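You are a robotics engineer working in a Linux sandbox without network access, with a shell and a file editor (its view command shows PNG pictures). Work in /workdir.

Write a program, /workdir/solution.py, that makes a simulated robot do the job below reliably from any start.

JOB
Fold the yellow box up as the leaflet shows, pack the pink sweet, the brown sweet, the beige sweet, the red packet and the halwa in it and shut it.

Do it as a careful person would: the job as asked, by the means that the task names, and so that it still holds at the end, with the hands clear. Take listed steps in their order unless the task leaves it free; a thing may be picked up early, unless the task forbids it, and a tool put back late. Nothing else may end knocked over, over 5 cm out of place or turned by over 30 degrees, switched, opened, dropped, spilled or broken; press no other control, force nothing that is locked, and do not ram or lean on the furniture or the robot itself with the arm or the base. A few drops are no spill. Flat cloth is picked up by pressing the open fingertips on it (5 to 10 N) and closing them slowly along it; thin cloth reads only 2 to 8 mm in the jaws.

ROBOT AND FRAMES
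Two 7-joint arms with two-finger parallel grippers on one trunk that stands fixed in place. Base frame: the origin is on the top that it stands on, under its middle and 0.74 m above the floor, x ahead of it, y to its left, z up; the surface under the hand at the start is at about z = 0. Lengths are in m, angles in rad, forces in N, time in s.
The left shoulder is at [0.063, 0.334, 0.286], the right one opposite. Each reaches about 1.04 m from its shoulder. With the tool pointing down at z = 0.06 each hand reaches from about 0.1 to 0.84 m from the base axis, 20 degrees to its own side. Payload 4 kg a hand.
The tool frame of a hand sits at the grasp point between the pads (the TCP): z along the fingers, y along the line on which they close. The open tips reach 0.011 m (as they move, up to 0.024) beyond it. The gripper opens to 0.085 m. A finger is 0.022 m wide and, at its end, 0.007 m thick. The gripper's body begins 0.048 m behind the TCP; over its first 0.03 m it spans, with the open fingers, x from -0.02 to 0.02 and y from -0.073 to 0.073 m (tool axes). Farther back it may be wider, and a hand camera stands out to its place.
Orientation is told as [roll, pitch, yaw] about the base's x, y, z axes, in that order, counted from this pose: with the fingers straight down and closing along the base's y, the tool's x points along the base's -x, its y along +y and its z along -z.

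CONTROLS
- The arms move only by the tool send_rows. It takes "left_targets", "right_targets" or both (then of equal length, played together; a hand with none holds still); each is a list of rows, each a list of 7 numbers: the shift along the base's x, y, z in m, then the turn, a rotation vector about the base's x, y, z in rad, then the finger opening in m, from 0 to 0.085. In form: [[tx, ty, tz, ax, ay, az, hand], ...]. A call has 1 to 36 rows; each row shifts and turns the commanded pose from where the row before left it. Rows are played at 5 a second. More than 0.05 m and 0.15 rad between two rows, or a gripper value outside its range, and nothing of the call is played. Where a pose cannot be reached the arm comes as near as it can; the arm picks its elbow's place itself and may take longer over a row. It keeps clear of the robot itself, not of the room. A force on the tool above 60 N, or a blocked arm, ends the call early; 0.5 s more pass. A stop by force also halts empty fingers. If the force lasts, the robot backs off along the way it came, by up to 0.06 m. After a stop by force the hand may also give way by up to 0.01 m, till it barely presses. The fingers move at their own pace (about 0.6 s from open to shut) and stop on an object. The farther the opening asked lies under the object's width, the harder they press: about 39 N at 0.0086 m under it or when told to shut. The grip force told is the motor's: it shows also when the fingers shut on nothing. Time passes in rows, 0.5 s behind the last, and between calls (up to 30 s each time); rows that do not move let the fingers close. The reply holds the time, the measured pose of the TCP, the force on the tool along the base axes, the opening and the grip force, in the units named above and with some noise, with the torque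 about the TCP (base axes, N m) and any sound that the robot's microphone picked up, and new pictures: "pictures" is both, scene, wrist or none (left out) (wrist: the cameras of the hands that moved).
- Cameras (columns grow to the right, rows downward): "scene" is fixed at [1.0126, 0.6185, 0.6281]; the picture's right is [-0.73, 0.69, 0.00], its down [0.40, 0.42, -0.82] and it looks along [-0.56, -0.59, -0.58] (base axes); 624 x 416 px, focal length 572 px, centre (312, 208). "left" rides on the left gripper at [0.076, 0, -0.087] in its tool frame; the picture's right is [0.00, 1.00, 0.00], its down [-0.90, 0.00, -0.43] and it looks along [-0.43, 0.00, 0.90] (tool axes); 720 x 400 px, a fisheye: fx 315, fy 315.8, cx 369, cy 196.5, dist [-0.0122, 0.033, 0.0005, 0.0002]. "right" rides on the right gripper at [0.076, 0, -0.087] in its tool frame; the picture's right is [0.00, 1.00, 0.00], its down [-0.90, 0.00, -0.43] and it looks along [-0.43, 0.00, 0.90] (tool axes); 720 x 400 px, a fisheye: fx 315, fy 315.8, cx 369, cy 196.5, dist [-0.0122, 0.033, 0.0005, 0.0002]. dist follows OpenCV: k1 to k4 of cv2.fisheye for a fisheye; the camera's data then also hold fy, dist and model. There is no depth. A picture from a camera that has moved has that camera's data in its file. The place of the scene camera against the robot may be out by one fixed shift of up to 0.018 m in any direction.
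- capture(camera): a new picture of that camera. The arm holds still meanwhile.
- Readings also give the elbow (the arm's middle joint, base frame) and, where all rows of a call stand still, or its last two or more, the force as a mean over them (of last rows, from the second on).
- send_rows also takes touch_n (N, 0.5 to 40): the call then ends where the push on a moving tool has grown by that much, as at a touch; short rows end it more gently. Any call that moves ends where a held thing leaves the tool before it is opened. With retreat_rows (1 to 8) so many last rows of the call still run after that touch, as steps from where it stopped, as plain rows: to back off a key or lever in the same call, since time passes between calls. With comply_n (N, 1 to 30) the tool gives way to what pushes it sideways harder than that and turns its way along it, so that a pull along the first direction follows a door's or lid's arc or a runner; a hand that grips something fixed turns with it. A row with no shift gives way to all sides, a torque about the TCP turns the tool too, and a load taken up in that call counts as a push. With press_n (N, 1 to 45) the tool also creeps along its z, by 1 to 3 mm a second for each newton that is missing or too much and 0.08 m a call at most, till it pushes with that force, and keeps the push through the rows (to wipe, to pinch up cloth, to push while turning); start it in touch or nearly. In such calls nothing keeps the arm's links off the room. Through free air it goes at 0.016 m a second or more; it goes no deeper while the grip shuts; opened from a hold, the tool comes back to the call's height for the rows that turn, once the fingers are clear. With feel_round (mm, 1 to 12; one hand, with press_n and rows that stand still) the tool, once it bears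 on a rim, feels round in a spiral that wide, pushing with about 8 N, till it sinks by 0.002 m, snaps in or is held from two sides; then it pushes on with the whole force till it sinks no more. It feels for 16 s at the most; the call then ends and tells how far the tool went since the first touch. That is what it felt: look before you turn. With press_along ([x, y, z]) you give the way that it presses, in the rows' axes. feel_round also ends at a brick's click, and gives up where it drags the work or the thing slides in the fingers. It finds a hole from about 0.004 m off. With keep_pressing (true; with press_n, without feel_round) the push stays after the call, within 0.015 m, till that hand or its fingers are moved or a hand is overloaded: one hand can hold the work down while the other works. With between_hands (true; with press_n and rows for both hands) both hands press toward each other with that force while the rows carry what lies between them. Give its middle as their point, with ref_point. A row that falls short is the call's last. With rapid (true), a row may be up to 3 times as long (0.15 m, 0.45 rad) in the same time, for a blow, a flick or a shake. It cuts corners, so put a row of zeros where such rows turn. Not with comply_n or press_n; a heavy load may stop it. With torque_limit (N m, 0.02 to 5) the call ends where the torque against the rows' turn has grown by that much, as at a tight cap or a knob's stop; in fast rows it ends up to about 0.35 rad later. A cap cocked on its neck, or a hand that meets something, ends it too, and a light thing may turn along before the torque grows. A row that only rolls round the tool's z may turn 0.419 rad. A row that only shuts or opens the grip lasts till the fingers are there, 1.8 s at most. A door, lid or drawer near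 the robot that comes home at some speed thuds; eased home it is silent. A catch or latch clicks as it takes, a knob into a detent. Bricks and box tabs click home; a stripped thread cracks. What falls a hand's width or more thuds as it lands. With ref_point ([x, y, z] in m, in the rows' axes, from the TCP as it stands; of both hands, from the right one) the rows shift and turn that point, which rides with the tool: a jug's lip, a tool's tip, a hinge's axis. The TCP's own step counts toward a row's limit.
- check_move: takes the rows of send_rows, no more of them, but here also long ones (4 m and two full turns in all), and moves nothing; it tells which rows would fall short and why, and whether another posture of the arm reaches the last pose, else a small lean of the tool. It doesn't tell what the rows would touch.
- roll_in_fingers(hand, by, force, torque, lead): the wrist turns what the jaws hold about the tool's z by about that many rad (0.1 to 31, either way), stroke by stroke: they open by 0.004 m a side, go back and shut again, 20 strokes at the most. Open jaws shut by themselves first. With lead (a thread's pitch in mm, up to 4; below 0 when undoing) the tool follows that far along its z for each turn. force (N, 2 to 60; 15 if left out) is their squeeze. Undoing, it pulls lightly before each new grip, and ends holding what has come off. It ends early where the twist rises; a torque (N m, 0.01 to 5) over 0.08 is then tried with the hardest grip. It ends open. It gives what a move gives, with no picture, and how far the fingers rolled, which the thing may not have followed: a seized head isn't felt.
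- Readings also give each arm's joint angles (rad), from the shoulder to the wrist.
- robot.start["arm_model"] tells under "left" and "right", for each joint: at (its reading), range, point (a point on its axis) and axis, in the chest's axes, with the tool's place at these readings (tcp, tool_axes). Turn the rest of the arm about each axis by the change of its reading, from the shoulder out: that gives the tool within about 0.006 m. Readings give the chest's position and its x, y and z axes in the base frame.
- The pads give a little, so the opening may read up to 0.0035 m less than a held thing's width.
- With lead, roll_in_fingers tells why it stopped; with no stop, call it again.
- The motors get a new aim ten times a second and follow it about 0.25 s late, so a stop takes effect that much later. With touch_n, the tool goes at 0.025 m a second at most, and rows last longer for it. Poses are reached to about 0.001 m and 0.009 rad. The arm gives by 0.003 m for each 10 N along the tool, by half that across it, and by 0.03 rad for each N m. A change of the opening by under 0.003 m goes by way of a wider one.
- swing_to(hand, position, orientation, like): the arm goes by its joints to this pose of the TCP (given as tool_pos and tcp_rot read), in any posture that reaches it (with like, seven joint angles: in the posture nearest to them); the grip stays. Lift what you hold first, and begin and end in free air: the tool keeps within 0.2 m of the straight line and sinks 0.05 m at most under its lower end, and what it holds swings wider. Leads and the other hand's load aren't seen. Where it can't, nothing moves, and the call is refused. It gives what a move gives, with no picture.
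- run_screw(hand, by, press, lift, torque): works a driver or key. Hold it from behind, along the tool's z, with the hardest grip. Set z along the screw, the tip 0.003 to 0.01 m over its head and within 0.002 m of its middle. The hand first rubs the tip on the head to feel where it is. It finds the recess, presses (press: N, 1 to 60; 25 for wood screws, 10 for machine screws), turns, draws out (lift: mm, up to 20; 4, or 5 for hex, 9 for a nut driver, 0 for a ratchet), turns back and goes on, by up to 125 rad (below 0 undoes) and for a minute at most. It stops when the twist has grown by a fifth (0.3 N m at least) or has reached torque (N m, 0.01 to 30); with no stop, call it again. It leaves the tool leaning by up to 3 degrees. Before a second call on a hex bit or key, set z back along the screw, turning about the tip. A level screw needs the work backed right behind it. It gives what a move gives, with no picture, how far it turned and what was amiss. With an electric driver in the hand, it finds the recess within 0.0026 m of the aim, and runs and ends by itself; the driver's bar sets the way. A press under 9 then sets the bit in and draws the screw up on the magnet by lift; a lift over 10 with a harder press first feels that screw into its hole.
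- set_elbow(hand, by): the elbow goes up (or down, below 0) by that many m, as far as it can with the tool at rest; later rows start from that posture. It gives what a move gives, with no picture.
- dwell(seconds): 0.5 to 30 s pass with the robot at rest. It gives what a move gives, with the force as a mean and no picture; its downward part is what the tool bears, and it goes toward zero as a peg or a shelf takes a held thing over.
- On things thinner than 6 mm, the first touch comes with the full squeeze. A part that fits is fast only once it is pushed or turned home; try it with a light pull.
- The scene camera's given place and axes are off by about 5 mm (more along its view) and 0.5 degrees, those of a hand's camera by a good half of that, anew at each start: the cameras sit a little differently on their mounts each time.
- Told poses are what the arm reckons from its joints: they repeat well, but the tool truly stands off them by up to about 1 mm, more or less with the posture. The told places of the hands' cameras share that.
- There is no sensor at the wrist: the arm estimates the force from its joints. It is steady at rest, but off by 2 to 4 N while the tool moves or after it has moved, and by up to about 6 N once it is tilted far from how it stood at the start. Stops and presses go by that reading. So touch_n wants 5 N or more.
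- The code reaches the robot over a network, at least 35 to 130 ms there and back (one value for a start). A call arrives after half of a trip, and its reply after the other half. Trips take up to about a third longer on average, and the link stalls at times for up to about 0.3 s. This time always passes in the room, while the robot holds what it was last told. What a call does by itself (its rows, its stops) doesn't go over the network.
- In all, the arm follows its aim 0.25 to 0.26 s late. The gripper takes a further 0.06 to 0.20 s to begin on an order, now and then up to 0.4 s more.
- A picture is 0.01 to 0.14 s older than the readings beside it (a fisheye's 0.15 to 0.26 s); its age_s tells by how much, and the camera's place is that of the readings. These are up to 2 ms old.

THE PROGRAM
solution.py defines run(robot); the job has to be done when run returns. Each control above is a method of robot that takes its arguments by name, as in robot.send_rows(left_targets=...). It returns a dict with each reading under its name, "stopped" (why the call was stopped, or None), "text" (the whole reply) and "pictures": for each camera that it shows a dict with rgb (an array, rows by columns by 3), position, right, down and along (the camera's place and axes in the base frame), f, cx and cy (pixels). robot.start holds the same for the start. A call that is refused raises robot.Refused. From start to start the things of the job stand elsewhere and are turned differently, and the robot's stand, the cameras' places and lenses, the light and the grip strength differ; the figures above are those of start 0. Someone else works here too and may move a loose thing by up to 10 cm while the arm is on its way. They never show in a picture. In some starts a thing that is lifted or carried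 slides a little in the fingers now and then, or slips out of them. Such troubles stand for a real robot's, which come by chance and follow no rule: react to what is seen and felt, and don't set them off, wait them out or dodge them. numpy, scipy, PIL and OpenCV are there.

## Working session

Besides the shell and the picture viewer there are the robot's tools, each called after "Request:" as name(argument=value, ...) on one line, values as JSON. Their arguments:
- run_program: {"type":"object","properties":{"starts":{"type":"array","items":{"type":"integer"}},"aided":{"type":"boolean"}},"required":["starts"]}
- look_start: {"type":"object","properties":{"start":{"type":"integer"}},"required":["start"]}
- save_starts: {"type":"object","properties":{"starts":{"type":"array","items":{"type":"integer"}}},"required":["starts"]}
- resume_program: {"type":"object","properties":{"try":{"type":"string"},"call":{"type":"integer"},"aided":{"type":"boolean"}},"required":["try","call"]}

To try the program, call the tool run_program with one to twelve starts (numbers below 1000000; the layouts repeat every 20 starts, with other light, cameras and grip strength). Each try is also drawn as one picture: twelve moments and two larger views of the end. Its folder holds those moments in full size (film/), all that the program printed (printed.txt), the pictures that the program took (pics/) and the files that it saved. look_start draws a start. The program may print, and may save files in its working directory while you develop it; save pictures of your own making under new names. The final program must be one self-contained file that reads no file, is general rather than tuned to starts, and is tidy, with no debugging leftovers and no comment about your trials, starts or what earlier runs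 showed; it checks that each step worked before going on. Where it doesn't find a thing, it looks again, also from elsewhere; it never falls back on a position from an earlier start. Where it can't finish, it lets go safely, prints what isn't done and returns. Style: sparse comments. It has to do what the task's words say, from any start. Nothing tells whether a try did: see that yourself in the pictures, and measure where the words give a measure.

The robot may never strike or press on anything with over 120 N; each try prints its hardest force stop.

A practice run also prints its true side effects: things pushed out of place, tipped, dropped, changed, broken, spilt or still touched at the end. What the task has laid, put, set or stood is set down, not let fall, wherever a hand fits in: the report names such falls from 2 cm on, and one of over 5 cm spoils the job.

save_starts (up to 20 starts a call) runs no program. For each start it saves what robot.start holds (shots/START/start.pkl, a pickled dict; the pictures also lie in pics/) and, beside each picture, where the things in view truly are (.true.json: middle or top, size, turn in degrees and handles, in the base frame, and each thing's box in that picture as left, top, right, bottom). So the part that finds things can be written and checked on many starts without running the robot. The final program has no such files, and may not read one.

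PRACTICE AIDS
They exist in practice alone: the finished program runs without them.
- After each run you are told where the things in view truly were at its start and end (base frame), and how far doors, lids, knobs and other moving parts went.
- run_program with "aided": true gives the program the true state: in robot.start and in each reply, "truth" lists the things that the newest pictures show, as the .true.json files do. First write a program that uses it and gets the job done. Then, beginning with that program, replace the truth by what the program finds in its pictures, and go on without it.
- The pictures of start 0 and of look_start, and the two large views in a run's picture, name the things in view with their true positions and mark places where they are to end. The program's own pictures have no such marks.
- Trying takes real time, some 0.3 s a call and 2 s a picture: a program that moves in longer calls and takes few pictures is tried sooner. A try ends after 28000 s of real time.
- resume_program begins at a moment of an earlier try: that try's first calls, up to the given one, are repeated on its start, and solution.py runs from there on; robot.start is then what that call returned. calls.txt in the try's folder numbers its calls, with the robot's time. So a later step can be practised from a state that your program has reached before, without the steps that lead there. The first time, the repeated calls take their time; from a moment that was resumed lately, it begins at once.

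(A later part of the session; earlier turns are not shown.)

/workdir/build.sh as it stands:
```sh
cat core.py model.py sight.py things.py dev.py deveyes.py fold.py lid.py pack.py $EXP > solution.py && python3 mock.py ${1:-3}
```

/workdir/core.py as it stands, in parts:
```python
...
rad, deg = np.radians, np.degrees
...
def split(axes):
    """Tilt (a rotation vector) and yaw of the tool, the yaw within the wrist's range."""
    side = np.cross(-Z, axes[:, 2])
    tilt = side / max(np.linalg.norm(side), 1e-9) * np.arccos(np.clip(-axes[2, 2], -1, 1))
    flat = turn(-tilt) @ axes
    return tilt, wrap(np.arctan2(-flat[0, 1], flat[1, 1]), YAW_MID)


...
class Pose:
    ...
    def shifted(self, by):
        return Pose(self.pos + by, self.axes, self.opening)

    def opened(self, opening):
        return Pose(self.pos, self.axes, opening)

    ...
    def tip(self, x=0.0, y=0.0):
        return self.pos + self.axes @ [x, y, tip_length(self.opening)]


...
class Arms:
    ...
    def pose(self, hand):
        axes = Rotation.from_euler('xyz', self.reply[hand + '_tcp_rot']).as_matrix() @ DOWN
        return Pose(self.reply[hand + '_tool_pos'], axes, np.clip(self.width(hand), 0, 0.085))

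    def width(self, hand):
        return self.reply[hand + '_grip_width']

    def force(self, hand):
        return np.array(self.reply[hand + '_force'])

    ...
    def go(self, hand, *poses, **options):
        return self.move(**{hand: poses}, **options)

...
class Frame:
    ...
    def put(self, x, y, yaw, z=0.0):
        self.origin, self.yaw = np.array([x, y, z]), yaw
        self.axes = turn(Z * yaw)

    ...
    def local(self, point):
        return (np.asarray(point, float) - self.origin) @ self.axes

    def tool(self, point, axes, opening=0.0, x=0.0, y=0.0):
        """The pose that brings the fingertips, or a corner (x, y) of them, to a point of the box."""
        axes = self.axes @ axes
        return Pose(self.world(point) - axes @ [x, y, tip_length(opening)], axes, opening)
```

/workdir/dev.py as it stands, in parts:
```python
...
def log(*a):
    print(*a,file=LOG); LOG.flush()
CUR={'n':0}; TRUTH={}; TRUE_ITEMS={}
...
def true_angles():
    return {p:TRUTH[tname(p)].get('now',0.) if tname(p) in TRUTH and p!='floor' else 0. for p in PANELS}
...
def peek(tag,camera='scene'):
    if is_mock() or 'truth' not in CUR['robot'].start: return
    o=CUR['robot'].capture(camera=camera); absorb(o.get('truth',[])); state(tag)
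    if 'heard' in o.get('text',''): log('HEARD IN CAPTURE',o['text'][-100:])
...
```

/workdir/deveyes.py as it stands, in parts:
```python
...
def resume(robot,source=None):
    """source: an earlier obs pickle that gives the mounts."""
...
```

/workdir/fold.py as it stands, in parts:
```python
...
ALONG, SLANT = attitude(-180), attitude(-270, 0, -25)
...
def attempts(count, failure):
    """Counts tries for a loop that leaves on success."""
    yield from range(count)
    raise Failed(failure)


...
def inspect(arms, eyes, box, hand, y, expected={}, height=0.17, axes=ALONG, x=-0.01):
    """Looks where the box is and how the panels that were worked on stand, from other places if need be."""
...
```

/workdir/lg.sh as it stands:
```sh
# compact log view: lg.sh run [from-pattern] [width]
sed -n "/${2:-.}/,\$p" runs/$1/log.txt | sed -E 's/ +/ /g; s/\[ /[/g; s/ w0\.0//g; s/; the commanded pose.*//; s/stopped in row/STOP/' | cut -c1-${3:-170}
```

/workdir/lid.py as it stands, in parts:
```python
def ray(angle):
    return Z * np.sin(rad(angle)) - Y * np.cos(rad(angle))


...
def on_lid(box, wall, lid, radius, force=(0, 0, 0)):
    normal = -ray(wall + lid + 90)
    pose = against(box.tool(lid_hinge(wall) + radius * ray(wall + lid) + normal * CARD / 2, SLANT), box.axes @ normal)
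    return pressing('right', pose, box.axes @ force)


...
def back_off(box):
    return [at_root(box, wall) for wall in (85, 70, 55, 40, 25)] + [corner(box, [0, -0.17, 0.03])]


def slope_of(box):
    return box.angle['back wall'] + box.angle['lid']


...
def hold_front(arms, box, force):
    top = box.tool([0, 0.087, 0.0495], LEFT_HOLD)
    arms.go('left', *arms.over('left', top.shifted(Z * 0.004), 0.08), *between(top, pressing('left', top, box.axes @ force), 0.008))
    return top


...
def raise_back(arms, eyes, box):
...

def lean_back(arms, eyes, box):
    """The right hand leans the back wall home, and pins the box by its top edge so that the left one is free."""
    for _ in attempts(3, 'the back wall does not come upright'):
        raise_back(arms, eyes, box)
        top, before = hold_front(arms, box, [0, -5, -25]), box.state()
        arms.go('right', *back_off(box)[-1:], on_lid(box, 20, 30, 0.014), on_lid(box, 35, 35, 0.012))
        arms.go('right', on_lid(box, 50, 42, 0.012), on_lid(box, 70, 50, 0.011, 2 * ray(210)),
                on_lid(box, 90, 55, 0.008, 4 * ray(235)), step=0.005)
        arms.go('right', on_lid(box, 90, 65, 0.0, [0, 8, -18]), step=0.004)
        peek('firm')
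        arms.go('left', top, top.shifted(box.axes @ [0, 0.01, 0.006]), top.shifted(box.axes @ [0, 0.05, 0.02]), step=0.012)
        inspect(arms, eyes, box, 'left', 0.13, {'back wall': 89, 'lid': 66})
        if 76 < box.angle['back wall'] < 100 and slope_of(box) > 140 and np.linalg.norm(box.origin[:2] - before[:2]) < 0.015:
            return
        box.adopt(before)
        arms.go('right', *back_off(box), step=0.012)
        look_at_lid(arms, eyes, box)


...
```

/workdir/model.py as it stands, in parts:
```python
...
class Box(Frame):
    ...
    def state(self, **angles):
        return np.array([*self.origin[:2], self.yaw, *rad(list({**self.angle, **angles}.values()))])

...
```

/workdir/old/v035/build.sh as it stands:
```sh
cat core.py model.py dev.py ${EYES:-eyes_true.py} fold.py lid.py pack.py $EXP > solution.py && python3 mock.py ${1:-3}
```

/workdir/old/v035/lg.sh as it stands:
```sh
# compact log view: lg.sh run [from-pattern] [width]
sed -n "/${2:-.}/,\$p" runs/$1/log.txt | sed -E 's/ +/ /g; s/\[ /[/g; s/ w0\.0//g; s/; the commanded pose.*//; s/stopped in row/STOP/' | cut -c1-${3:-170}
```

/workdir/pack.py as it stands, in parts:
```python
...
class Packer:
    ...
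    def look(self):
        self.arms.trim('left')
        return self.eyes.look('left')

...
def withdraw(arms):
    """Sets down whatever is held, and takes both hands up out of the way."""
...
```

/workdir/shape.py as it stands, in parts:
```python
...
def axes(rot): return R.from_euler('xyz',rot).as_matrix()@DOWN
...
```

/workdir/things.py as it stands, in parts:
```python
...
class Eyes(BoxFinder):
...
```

View /workdir/v/a.png

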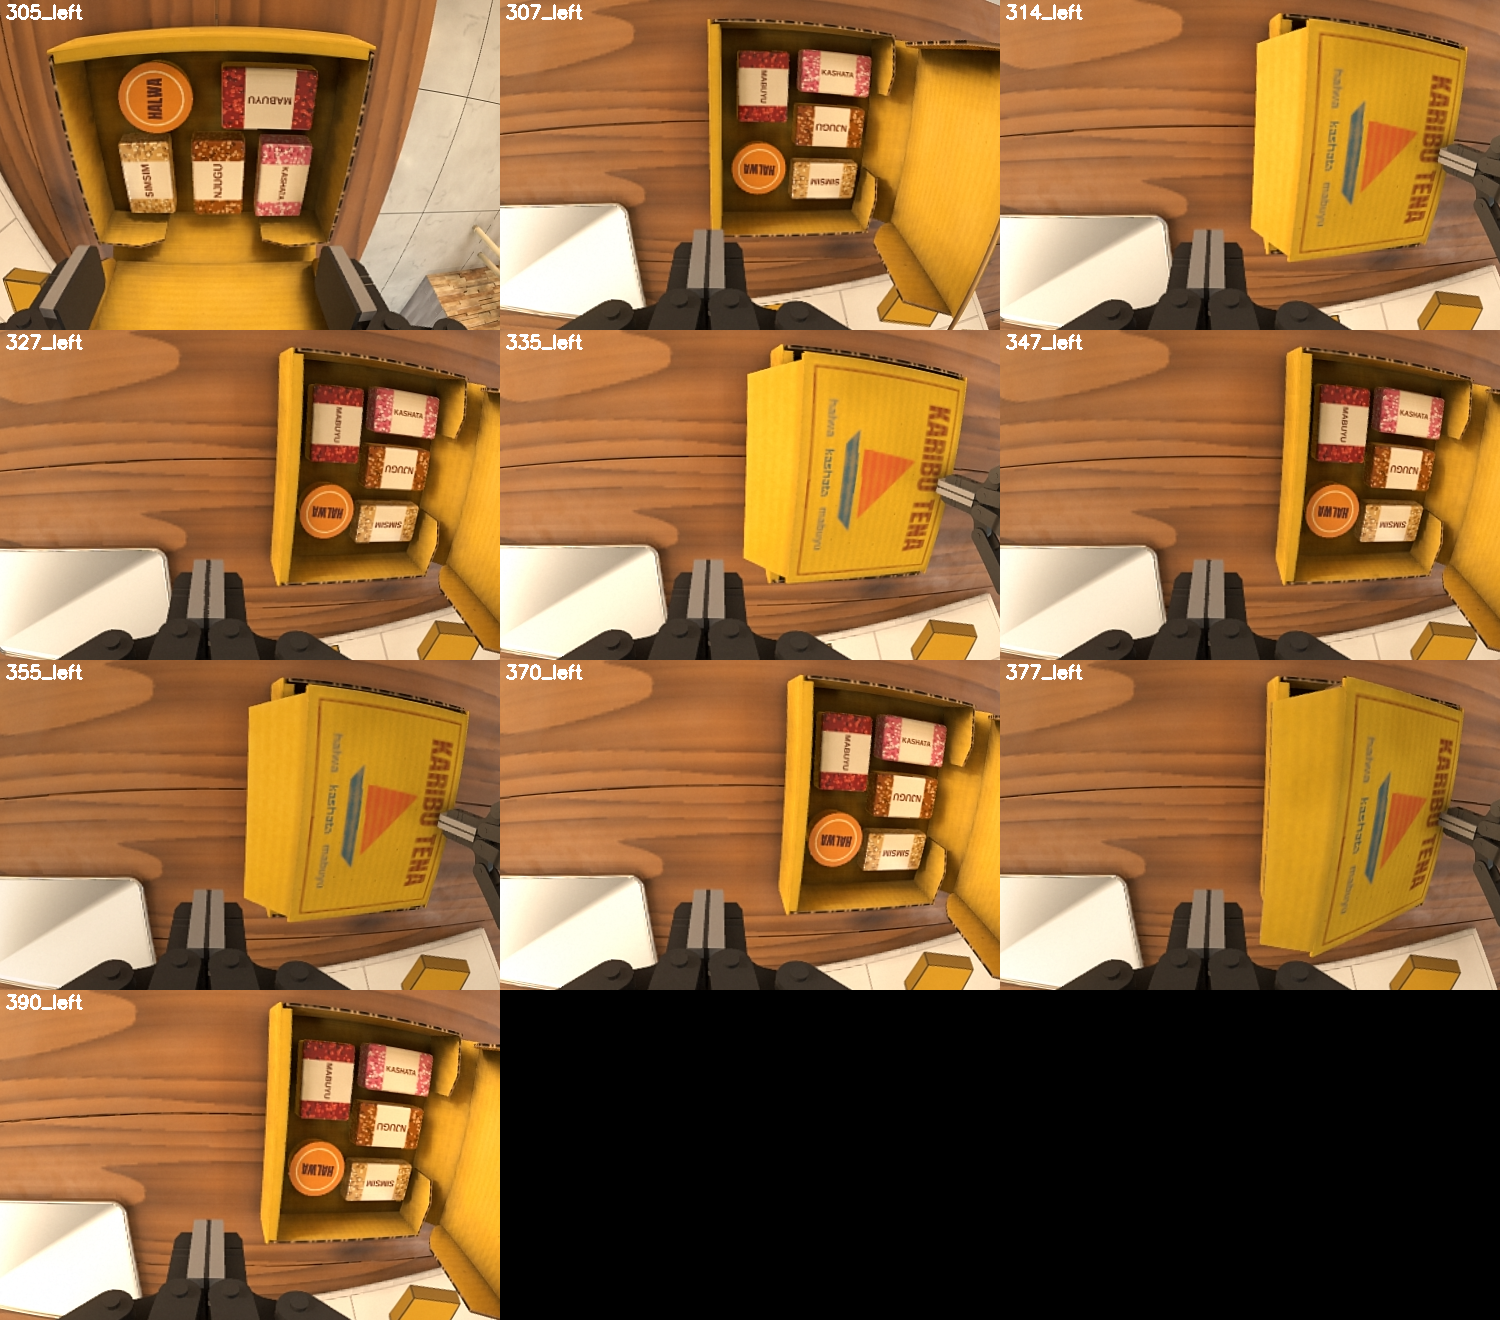

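```bash
cd /workdir && python3 - <<'E'
import glob,cv2,json,numpy as np
P=sorted(glob.glob('/workdir/runs/047_start116/pics/*.png'))
print([p.split('/')[-1][:-4] for p in P])
E
cat > exp.py <<'E'


def run(robot):
    if type(robot).__name__=='Mock': return
    arms, eyes, box = resume(robot)
    log(true_angles())
E
EXP=exp.py sh build.sh 3 | tail -5; grep -n capture runs/047_start116/calls.txt | cut -d: -f2 | awk '{printf "%s@%s ",$1,$2}'
```

```text
['000_left', '000_right', '000_scene', '005_scene', '007_left', '009_right', '014_left', '015_right', '020_left', '021_right', '027_left', '028_right', '033_left', '034_right', '037_left', '038_right', '053_right', '067_right', '078_right', '091_left', '096_left', '109_left', '117_left', '127_left', '155_left', '160_left', '165_right', '175_right', '186_right', '198_right', '211_left', '219_left', '227_left', '229_left', '231_left', '233_left', '239_left', '244_left', '246_left', '248_left', '253_left', '258_left', '261_left', '263_left', '268_left', '273_left', '275_left', '277_left', '283_left', '288_left', '290_left', '292_left', '297_left', '302_left', '305_left', '307_left', '314_left', '327_left', '335_left', '347_left', '355_left', '370_left', '377_left', '390_left']
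ok: t=0 calls=0 pics=0
3@18.0 5@23.1 6@23.2 10@32.2 11@32.4 15@40.6 16@40.8 20@48.0 21@48.1 25@55.1 26@55.3 28@59.2 29@59.4 39@92.3 49@123.4 57@154.1 67@191.4 71@205.5 81@236.2 88@257.2 96@280.9 121@325.3 126@333.1 130@342.5 139@369.9 149@400.7 159@431.7 171@472.9 178@492.5 185@509.1 187@515.7 189@524.9 191@526.4 196@537.3 201@544.3 203@548.7 205@550.1 210@558.1 215@565.5 217@570.0 219@571.4 224@579.8 229@587.1 231@591.1 233@592.4 238@600.0 243@606.9 245@610.6 247@612.0 252@619.3 257@626.6 259@628.6 261@633.1 268@651.4 280@681.4 287@699.5 299@729.4 306@747.6 320@778.8 327@797.3 339@824.7 
```

```bash
cd /workdir && python3 - <<'E'
import glob,cv2,numpy as np
T=[]
for n in ['175_right','211_left','219_left','227_left','229_left','307_left']:
    a=cv2.imread(f'/workdir/runs/047_start116/pics/{n}.png')[:,100:700].copy(); cv2.putText(a,n,(5,18),0,0.6,(255,255,255),2); T.append(cv2.resize(a,None,fx=0.8,fy=0.8))
cv2.imwrite('/workdir/v/a.png',np.vstack([np.hstack(T[i:i+3]) for i in range(0,6,3)]))
E
```

```text
(no output)
```

View /workdir/v/a.png

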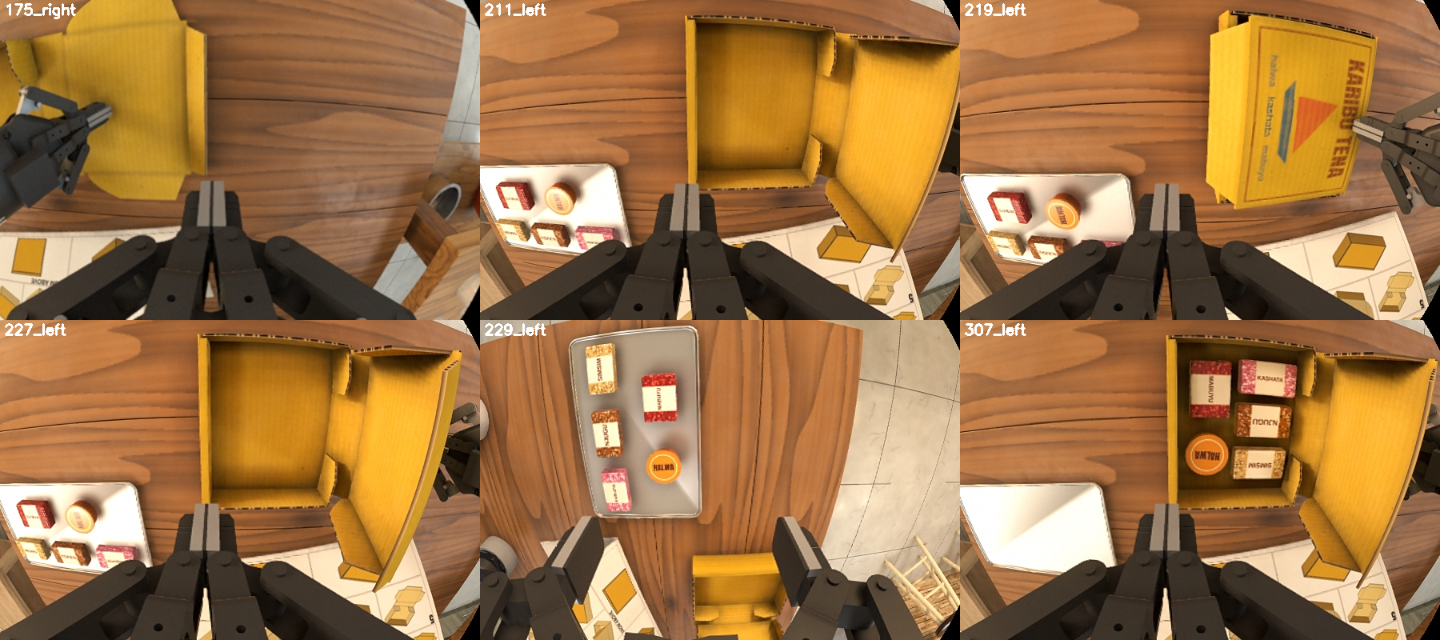

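Request:
resume_program(try="047_start116", call=268, aided=true)

```text
start 116: the program ran to its end; ended at 653 s after 4 calls; force stops 0; side effects: sweet box lid is still touched; picture: runs/048_start116/film.png
truly, at the start (base frame, m): yellow box middle [0.567, -0.145, 0.002], turned -153.0 degrees; sweet middle [0.357, 0.188, 0.014], turned 91.0 degrees; yellow box inside top [0.568, -0.147, 0.003], turned -153.0 degrees; sweet middle [0.355, 0.283, 0.014], turned 91.0 degrees; sweet middle [0.352, 0.378, 0.013], turned 91.0 degrees; red packet middle [0.436, 0.331, 0.014], turned 91.0 degrees; halwa middle [0.438, 0.231, 0.015], turned 1.0 degrees; yellow box wall top middle [0.508, -0.026, 0.002], turned to -0.0 degrees (shut 90.0, open 0.0); yellow box front wall middle [0.52, -0.051, 0.002], turned to -0.0 degrees (shut 90.0, open 0.0); yellow box right front ear middle [0.411, -0.103, 0.002], turned to -0.0 degrees (shut 90.0, open 0.0); yellow box inner wall middle [0.496, -0.002, 0.002], turned to -0.0 degrees (shut 90.0, open 0.0); sweet box leaflet middle [0.274, -0.142, 0.133], turned 99.0 degrees; yellow box right side middle [0.459, -0.199, 0.002], turned to 0.0 degrees (shut 90.0, open 0.0); yellow box left front ear middle [0.627, 0.005, 0.002], turned to -0.0 degrees (shut 90.0, open 0.0); yellow box left side middle [0.675, -0.091, 0.002], turned to 0.0 degrees (shut 90.0, open 0.0); sweet tray middle [0.397, 0.281, 0.005], turned 1.0 degrees
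truly, at the end (base frame, m): yellow box middle [0.577, -0.044, 0.002], turned -180.0 degrees; sweet middle [0.633, -0.079, 0.013], turned -90.0 degrees; red packet middle [0.617, -0.009, 0.013], turned -180.0 degrees; yellow box lid middle [0.577, -0.103, 0.109], turned to 58.2 degrees (shut 90.0, open 0.0); yellow box lid flap middle [0.577, -0.042, 0.175], turned to 50.1 degrees (shut 90.0, open 0.0); yellow box right lid wing middle [0.486, -0.087, 0.102], turned to 93.9 degrees (shut 90.0, open 0.0); yellow box back wall middle [0.577, -0.136, 0.023], turned to 65.3 degrees (shut 90.0, open 0.0); yellow box left lid wing middle [0.667, -0.086, 0.102], turned to 95.5 degrees (shut 90.0, open 0.0); yellow box wall top middle [0.576, 0.035, 0.05], turned to 85.7 degrees (shut 90.0, open 0.0); yellow box right side middle [0.48, -0.044, 0.026], turned to 89.1 degrees (shut 90.0, open 0.0); yellow box left side middle [0.673, -0.043, 0.026], turned to 89.3 degrees (shut 90.0, open 0.0); yellow box front wall middle [0.576, 0.038, 0.026], turned to 89.4 degrees (shut 90.0, open 0.0); yellow box inner wall middle [0.576, 0.031, 0.026], turned to 93.5 degrees (shut 90.0, open 0.0); sweet box leaflet middle [0.274, -0.142, 0.133], turned 99.0 degrees; sweet tray middle [0.397, 0.281, 0.005], turned 1.0 degrees
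truly, parts that move: yellow box wall top turns from 90 (shut) to 0 (open) degrees: -0 at the start, -0 to 90.8 on the way, 85.7 at the end; yellow box front wall turns from 90 (shut) to 0 (open) degrees: -0 at the start, -0.3 to 91.3 on the way, 89.4 at the end; yellow box right front ear turns from 90 (shut) to 0 (open) degrees: -0 at the start, -60.6 to 144.2 on the way, 89.6 at the end; yellow box inner wall turns from 90 (shut) to 0 (open) degrees: -0 at the start, -0.5 to 146.2 on the way, 93.5 at the end; yellow box right side turns from 90 (shut) to 0 (open) degrees: 0 at the start, 0 to 155.3 on the way, 89.1 at the end; yellow box left front ear turns from 90 (shut) to 0 (open) degrees: -0 at the start, -65.6 to 144.3 on the way, 90 at the end; yellow box left side turns from 90 (shut) to 0 (open) degrees: 0 at the start, 0 to 157 on the way, 89.3 at the end; yellow box right back ear turns from 90 (shut) to 0 (open) degrees: 0 at the start, -60.6 to 141.6 on the way, 89.3 at the end
```

```bash
cd /workdir && sh lg.sh 048_start116 . 700
```

```text
 652.9 resume r[-3 -72 103] e13 F[-1 -1 -2] 
# resumed (577 -44 0 t0) fw=89 wt=86 bw=87 lid=86 flap=50 fs=89 fbe=89 fw=96 ns=89 nbe=89 nw=94
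{'floor': 0.0, 'front wall': 89.4, 'wall top': 85.7, 'inner wall': 0.0, 'back wall': 86.8, 'lid': 85.9, 'flap': 50.1, 'far side': 89.3, 'far front ear': 0.0, 'far back ear': 89.3, 'far tab': 0.0, 'far wing': 95.5, 'near side': 89.1, 'near front ear': 0.0, 'near back ear': 89.3, 'near tab': 0.0, 'near wing': 93.9}
```

```bash
cd /workdir && cat > exp.py <<'E'


def run(robot):
    if type(robot).__name__=='Mock': return
    arms, eyes, box = Arms(robot), Eyes(robot), Box()
    for c in ('scene','left','right'): eyes.look(c)
    state('resumed'); B=CUR['box']; p=arms.pose('right')
    log('tip',B.local(p.tip())*1000,'tilt',deg(split(B.axes.T@p.axes)[0]),'F',arms.force('right')@B.axes,'w',arms.width('right'))
    n=on_lid(B,90,65,0.0); log('nominal',B.local(n.tip())*1000, B.local(on_lid(B,90,65,0.0,[0,8,-18]).tip())*1000)
    log(robot.start['text'])
    arms.aim['right']=p.opened(0)
    for dy in (-3,-3,-3,-3):
        arms.go('right',*[arms.aim['right'].shifted(B.axes@Y*dy/1000)]*3); peek('back')
E
EXP=exp.py sh build.sh 3 | tail -5; for s in 52 62 65; do grep -h 'right_\|lean_back' runs/043_start$s/log.txt | tail -3 | cut -c1-120; done
```

```text
ok: t=0 calls=0 pics=0
  628.4 lean_back r[ -1 -74  55] e1 F[ 0 -3  4] w0.0 
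  629.8 lean_back r[ -1 -73  54] e15 F[-2 -5 27] w0.0 
  631.8 lean_back l[  0 140  72] e3 F[1 1 0] w0.0 
  657.8 lean_back r[ -2 -74  57] e2 F[ 3 -4  1] w0.0 
  659.1 lean_back r[ -2 -72  55] e16 F[ 3 -1 19] w0.0 
  661.2 lean_back l[ -1 138  70] e1 F[ 1 -1 -1] w0.0 
  618.7 lean_back r[ -1 -74  58] e4 F[ 1 -2  2] w0.0 
  620.3 lean_back r[ -1 -75  55] e17 F[ 0 -3 21] w0.0 
  622.4 lean_back l[  0 136  71] e2 F[ 1 -1 -1] w0.0 
```

Request:
resume_program(try="047_start116", call=268, aided=true)

```text
start 116: the program ran to its end; ended at 657 s after 11 calls; force stops 0; side effects: sweet box lid is still touched; picture: runs/049_start116/film.png
truly, at the start (base frame, m): yellow box middle [0.567, -0.145, 0.002], turned -153.0 degrees; sweet middle [0.357, 0.188, 0.014], turned 91.0 degrees; yellow box inside top [0.568, -0.147, 0.003], turned -153.0 degrees; sweet middle [0.355, 0.283, 0.014], turned 91.0 degrees; sweet middle [0.352, 0.378, 0.013], turned 91.0 degrees; red packet middle [0.436, 0.331, 0.014], turned 91.0 degrees; halwa middle [0.438, 0.231, 0.015], turned 1.0 degrees; yellow box wall top middle [0.508, -0.026, 0.002], turned to -0.0 degrees (shut 90.0, open 0.0); yellow box front wall middle [0.52, -0.051, 0.002], turned to -0.0 degrees (shut 90.0, open 0.0); yellow box right front ear middle [0.411, -0.103, 0.002], turned to -0.0 degrees (shut 90.0, open 0.0); yellow box inner wall middle [0.496, -0.002, 0.002], turned to -0.0 degrees (shut 90.0, open 0.0); sweet box leaflet middle [0.274, -0.142, 0.133], turned 99.0 degrees; yellow box right side middle [0.459, -0.199, 0.002], turned to 0.0 degrees (shut 90.0, open 0.0); yellow box left front ear middle [0.627, 0.005, 0.002], turned to -0.0 degrees (shut 90.0, open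 0.0); yellow box left side middle [0.675, -0.091, 0.002], turned to 0.0 degrees (shut 90.0, open 0.0); sweet tray middle [0.397, 0.281, 0.005], turned 1.0 degrees
truly, at the end (base frame, m): yellow box middle [0.576, -0.047, 0.014], turned -180.0 degrees; yellow box inside top [0.576, -0.048, 0.015], turned -180.0 degrees; yellow box back wall middle [0.577, -0.133, 0.025], turned to 86.2 degrees (shut 90.0, open 0.0); yellow box lid middle [0.577, -0.067, 0.076], turned to 81.4 degrees (shut 90.0, open 0.0); yellow box lid flap middle [0.576, 0.022, 0.095], turned to 50.1 degrees (shut 90.0, open 0.0); yellow box left lid wing middle [0.667, -0.057, 0.06], turned to 95.5 degrees (shut 90.0, open 0.0); yellow box right lid wing middle [0.486, -0.057, 0.06], turned to 93.9 degrees (shut 90.0, open 0.0); yellow box left side middle [0.673, -0.05, 0.038], turned to 89.3 degrees (shut 90.0, open 0.0); yellow box wall top middle [0.576, 0.023, 0.074], turned to 85.6 degrees (shut 90.0, open 0.0); yellow box right side middle [0.48, -0.051, 0.038], turned to 89.1 degrees (shut 90.0, open 0.0); yellow box front wall middle [0.576, 0.03, 0.051], turned to 89.4 degrees (shut 90.0, open 0.0); sweet box leaflet middle [0.274, -0.142, 0.133], turned 99.0 degrees; cross boom middle [0.58, -0.07, -0.231], turned -90.0 degrees; sweet tray middle [0.397, 0.281, 0.005], turned 1.0 degrees; canoe work board middle [0.275, -0.14, -0.189], turned 180.0 degrees
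truly, parts that move: yellow box wall top turns from 90 (shut) to 0 (open) degrees: -0 at the start, -0 to 85.7 on the way, 85.6 at the end; yellow box front wall turns from 90 (shut) to 0 (open) degrees: -0 at the start, -0 to 89.4 on the way, 89.4 at the end; yellow box right front ear turns from 90 (shut) to 0 (open) degrees: -0 at the start, -0 to -0 on the way, -0 at the end; yellow box inner wall turns from 90 (shut) to 0 (open) degrees: -0 at the start, -0 to -0 on the way, -0 at the end; yellow box right side turns from 90 (shut) to 0 (open) degrees: 0 at the start, 0 to 89.1 on the way, 89.1 at the end; yellow box left front ear turns from 90 (shut) to 0 (open) degrees: -0 at the start, -0 to -0 on the way, -0 at the end; yellow box left side turns from 90 (shut) to 0 (open) degrees: 0 at the start, 0 to 89.3 on the way, 89.3 at the end; yellow box back wall turns from 90 (shut) to 0 (open) degrees: 86.8 at the start, 86.2 to 86.8 on the way, 86.2 at the end
```

```bash
cd /workdir && sh lg.sh 049_start116 . 300; ls runs/049_start116/pics
```

```text
# resumed (577 -44 0 t0) fw=89 wt=86 bw=87 lid=86 flap=50 fs=89 fw=96 ns=89
tip [0.9178 -70.2606 55.4682] tilt [25.2158 -0.2929 0. ] F [0.3 -0.7 19.1] w 0.0
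nominal [0. -82.1339 50.8595] [-4.8969 -76.4185 39.5178]
taken
 653.1 run r[1 -70 56] e3 F[1 2 19] 
# back (577 -44 0 t0) 
 654.5 run r[1 -73 56] e4 F[2 4 19] 
# back (577 -45 0 t2) 
 655.8 run r[0 -75 56] e3 F[0 3 18] 
# back (577 -45 0 t5) lid=83
 657.1 run r[1 -79 55] e2 F[1 2 17] 
# back (576 -47 0 t9) lid=81
316_left.json
316_left.png
317_scene.json
317_scene.png
318_left.json
318_left.png
319_right.json
319_right.png
321_scene.json
321_scene.png
323_scene.json
323_scene.png
325_scene.json
325_scene.png
327_scene.json
327_scene.png
```

```bash
cd /workdir && python3 - <<'E'
def sub(f,a,b):
    s=open(f).read(); assert s.count(a)==1,(f,a,s.count(a)); open(f,'w').write(s.replace(a,b))
sub('lid.py','''def lean_back(arms, eyes, box):
    """The right hand leans the back wall home, and pins the box by its top edge so that the left one is free."""
    for _ in attempts(3, 'the back wall does not come upright'):
        raise_back(arms, eyes, box)
        top, before = hold_front(arms, box, [0, -5, -25]), box.state()
        arms.go('right', *back_off(box)[-1:], on_lid(box, 20, 30, 0.014), on_lid(box, 35, 35, 0.012))
        arms.go('right', on_lid(box, 50, 42, 0.012), on_lid(box, 70, 50, 0.011, 2 * ray(210)),
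                on_lid(box, 90, 55, 0.008, 4 * ray(235)), step=0.005)
        arms.go('right', on_lid(box, 90, 65, 0.0, [0, 8, -18]), step=0.004)
        peek('firm')
        arms.go('left', top, top.shifted(box.axes @ [0, 0.01, 0.006]), top.shifted(box.axes @ [0, 0.05, 0.02]), step=0.012)
        inspect(arms, eyes, box, 'left', 0.13, {'back wall': 89, 'lid': 66})
        if 76 < box.angle['back wall'] < 100 and slope_of(box) > 140 and np.linalg.norm(box.origin[:2] - before[:2]) < 0.015:
            return
''','''def push_back_home(arms, box, radius):
    """The right hand leans the back wall home, and pins the box by its top edge so that the left one is free."""
    top = hold_front(arms, box, [0, -5, -25])
    arms.go('right', back_off(box)[-1], on_lid(box, 20, 30, radius + 0.004), on_lid(box, 35, 35, radius + 0.001))
    arms.go('right', on_lid(box, 50, 42, radius), on_lid(box, 70, 50, radius - 0.001, 2 * ray(210)),
            on_lid(box, 90, 55, radius - 0.003, 4 * ray(235)), step=0.005)
    arms.go('right', on_lid(box, 90, 65, radius - 0.011, [0, 8, -18]), step=0.004)
    peek('firm')
    arms.go('left', top, top.shifted(box.axes @ [0, 0.01, 0.006]), top.shifted(box.axes @ [0, 0.05, 0.02]), step=0.012)


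def lean_back(arms, eyes, box):
    for attempt in attempts(3, 'the back wall does not come upright'):
        raise_back(arms, eyes, box)
        before = box.state()
        push_back_home(arms, box, 0.007 - 0.002 * attempt)
        inspect(arms, eyes, box, 'left', 0.13, {'back wall': 89, 'lid': 66})
        moved = np.linalg.norm(box.origin[:2] - before[:2])
        if 76 < box.angle['back wall'] < 100 and 140 < slope_of(box) < 166 and moved < 0.015:
            return
''')
E
cat > exp.py <<'E'


def run(robot):
    if type(robot).__name__=='Mock': return
    arms, eyes, box = resume(robot)
    for radius,err in ((0.007,0),(0.007,4),(0.007,-4),(0.007,7),(0.003,0),(0.003,-4),(0.012,4)):
        peek('x'); b=CUR['box']; box.put(b.origin[0],b.origin[1]+err/1000,b.yaw); log('=== radius',radius,'err',err)
        CUR['said']={k:v for k,v in true_angles().items() if k not in('back wall','lid','flap')}
        push_back_home(arms,box,radius)
        arms.go('left',box.tool([-0.01,0.13,0.17],ALONG))
        CUR['said']={k:v for k,v in true_angles().items() if k not in('back wall','lid','flap')}
        peek('free','left')
        arms.go('right', *back_off(box), step=0.012)
    withdraw(arms)
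E
EXP=exp.py sh build.sh 3 | tail -5
```

```text
ok: t=0 calls=0 pics=0
```

Request:
resume_program(try="047_start116", call=261, aided=true)

```text
start 116: the program ran to its end; ended at 775 s after 75 calls; force stops 0; side effects: none; picture: runs/050_start116/film.png
truly, at the start (base frame, m): yellow box middle [0.567, -0.145, 0.002], turned -153.0 degrees; sweet middle [0.357, 0.188, 0.014], turned 91.0 degrees; yellow box inside top [0.568, -0.147, 0.003], turned -153.0 degrees; sweet middle [0.355, 0.283, 0.014], turned 91.0 degrees; sweet middle [0.352, 0.378, 0.013], turned 91.0 degrees; red packet middle [0.436, 0.331, 0.014], turned 91.0 degrees; halwa middle [0.438, 0.231, 0.015], turned 1.0 degrees; yellow box wall top middle [0.508, -0.026, 0.002], turned to -0.0 degrees (shut 90.0, open 0.0); yellow box front wall middle [0.52, -0.051, 0.002], turned to -0.0 degrees (shut 90.0, open 0.0); yellow box right front ear middle [0.411, -0.103, 0.002], turned to -0.0 degrees (shut 90.0, open 0.0); yellow box inner wall middle [0.496, -0.002, 0.002], turned to -0.0 degrees (shut 90.0, open 0.0); sweet box leaflet middle [0.274, -0.142, 0.133], turned 99.0 degrees; yellow box right side middle [0.459, -0.199, 0.002], turned to 0.0 degrees (shut 90.0, open 0.0); yellow box left front ear middle [0.627, 0.005, 0.002], turned to -0.0 degrees (shut 90.0, open 0.0); yellow box left side middle [0.675, -0.091, 0.002], turned to 0.0 degrees (shut 90.0, open 0.0); sweet tray middle [0.397, 0.281, 0.005], turned 1.0 degrees
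truly, at the end (base frame, m): yellow box middle [0.579, -0.04, 0.002], turned -180.0 degrees; sweet middle [0.636, -0.074, 0.013], turned -90.0 degrees; red packet middle [0.619, -0.005, 0.013], turned -179.0 degrees; halwa middle [0.54, -0.003, 0.014], turned 86.0 degrees; yellow box lid flap middle [0.579, -0.106, 0.198], turned to 50.3 degrees (shut 90.0, open 0.0); yellow box lid middle [0.579, -0.138, 0.113], turned to 51.3 degrees (shut 90.0, open 0.0); yellow box right lid wing middle [0.489, -0.12, 0.113], turned to 94.0 degrees (shut 90.0, open 0.0); yellow box left lid wing middle [0.67, -0.118, 0.113], turned to 95.4 degrees (shut 90.0, open 0.0); yellow box wall top middle [0.578, 0.039, 0.05], turned to 84.1 degrees (shut 90.0, open 0.0); yellow box front wall middle [0.578, 0.042, 0.026], turned to 89.4 degrees (shut 90.0, open 0.0); yellow box inner wall middle [0.578, 0.035, 0.027], turned to 95.0 degrees (shut 90.0, open 0.0); yellow box back wall middle [0.579, -0.137, 0.02], turned to 49.6 degrees (shut 90.0, open 0.0); yellow box right side middle [0.482, -0.04, 0.026], turned to 89.0 degrees (shut 90.0, open 0.0); yellow box left side middle [0.675, -0.039, 0.026], turned to 89.2 degrees (shut 90.0, open 0.0); sweet box leaflet middle [0.274, -0.142, 0.133], turned 99.0 degrees; sweet tray middle [0.397, 0.281, 0.005], turned 1.0 degrees
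truly, parts that move: yellow box wall top turns from 90 (shut) to 0 (open) degrees: -0 at the start, -0 to 90.8 on the way, 84.1 at the end; yellow box front wall turns from 90 (shut) to 0 (open) degrees: -0 at the start, -0.3 to 91.3 on the way, 89.4 at the end; yellow box right front ear turns from 90 (shut) to 0 (open) degrees: -0 at the start, -60.6 to 144.2 on the way, 89.6 at the end; yellow box inner wall turns from 90 (shut) to 0 (open) degrees: -0 at the start, -0.5 to 146.2 on the way, 95 at the end; yellow box right side turns from 90 (shut) to 0 (open) degrees: 0 at the start, 0 to 155.3 on the way, 89 at the end; yellow box left front ear turns from 90 (shut) to 0 (open) degrees: -0 at the start, -65.6 to 144.3 on the way, 89.6 at the end; yellow box left side turns from 90 (shut) to 0 (open) degrees: 0 at the start, 0 to 157 on the way, 89.2 at the end; yellow box right back ear turns from 90 (shut) to 0 (open) degrees: 0 at the start, -60.6 to 141.6 on the way, 89.9 at the end
```

```bash
cd /workdir && sh lg.sh 050_start116 . 120 | grep -E '===|firm|free|# x|home r' | awk '/home r/{n++; if(n%3==1) next} {print}'
```

```text
# x (577 -44 0 t0) 
=== radius 0.007 err 0
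 643.1 push_back_home r[-1 -78 53] e1 F[-1 -2 1] 
 644.6 push_back_home r[-1 -77 52] e15 F[-2 -1 21] 
# firm (577 -44 0 t0) fw=90 bw=90 lid=66 flap=50 fbe=90 nbe=90
# free (577 -44 0 t0) bw=90 lid=66 flap=50 fs=89
# x (577 -44 0 t0) bw=51 lid=52 fbe=86 ns=89
=== radius 0.007 err 4
 663.5 push_back_home r[0 -75 54] e2 F[0 -4 2] 
 664.9 push_back_home r[0 -75 54] e16 F[-1 -3 25] 
# firm (577 -44 0 t0) bw=90 lid=66 flap=50
# free (577 -43 0 t0) bw=90 lid=66 flap=50
# x (577 -43 0 t0) bw=51 lid=52
=== radius 0.007 err -4
 683.0 push_back_home r[-1 -80 53] e2 F[0 -2 1] 
 684.4 push_back_home r[-1 -81 51] e14 F[-2 -1 21] 
# firm (577 -43 0 t0) bw=88 lid=69 flap=50
# free (578 -43 0 t0) bw=88 lid=69 flap=50
# x (578 -43 1 t0) bw=52 lid=52
=== radius 0.007 err 7
 702.7 push_back_home r[1 -74 54] e3 F[-1 -8 4] 
 704.2 push_back_home r[1 -73 54] e17 F[-4 -8 26] 
# firm (578 -43 1 t0) bw=91 lid=66 flap=50
# free (578 -42 1 t0) bw=91 lid=66 flap=50
# x (578 -41 0 t0) bw=47 lid=51
=== radius 0.003 err 0
 722.4 push_back_home r[0 -81 51] e2 F[-1 -4 2] 
 723.9 push_back_home r[0 -81 50] e15 F[-2 -4 22] 
# firm (578 -41 0 t0) bw=90 lid=65 flap=50
# free (578 -40 0 t0) bw=90 lid=67 flap=50
# x (578 -40 0 t0) bw=52 lid=52
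=== radius 0.003 err -4
 742.1 push_back_home r[0 -84 50] e2 F[1 -2 2] 
 743.5 push_back_home r[0 -84 50] e15 F[1 -1 20] 
# firm (578 -40 0 t0) bw=90 lid=64 flap=50
# free (578 -40 0 t0) bw=90 lid=67 flap=50
# x (578 -40 0 t0) bw=52 lid=52
=== radius 0.012 err 4
 761.6 push_back_home r[0 -70 56] e2 F[-1 -5 2] 
 763.3 push_back_home r[1 -70 56] e17 F[-3 -5 24] 
# firm (578 -40 0 t0) bw=90 lid=68 flap=50
# free (579 -40 0 t0) bw=90 lid=84 flap=50
```

```bash
cd /workdir && sed -i 's/push_back_home(arms, box, 0.007 - 0.002 \* attempt)/push_back_home(arms, box, 0.005 - 0.002 * attempt)/' lid.py && grep -n 'push_back_home(arms, box, 0' lid.py && sh build.sh 3 | head -3; python3 final.py | grep -v 'unused local'; mkdir -p old/v051 && cp core.py model.py sight.py things.py fold.py lid.py pack.py old/v051/ && cp solution.py old/v051/final_solution.py; grep -c -E 'peek|truth|open\(' solution.py
```

```text
125:        push_back_home(arms, box, 0.005 - 0.002 * attempt)
The box is folded, packed and shut.
ok: t=582 calls=221 pics=53
call 22 fold_over gap 12 link link [ 0.609 -0.109  0.005] [ 0.506 -0.157  0.037]
unused globals []
unused methods []
1295 lines, longest 132
0
```

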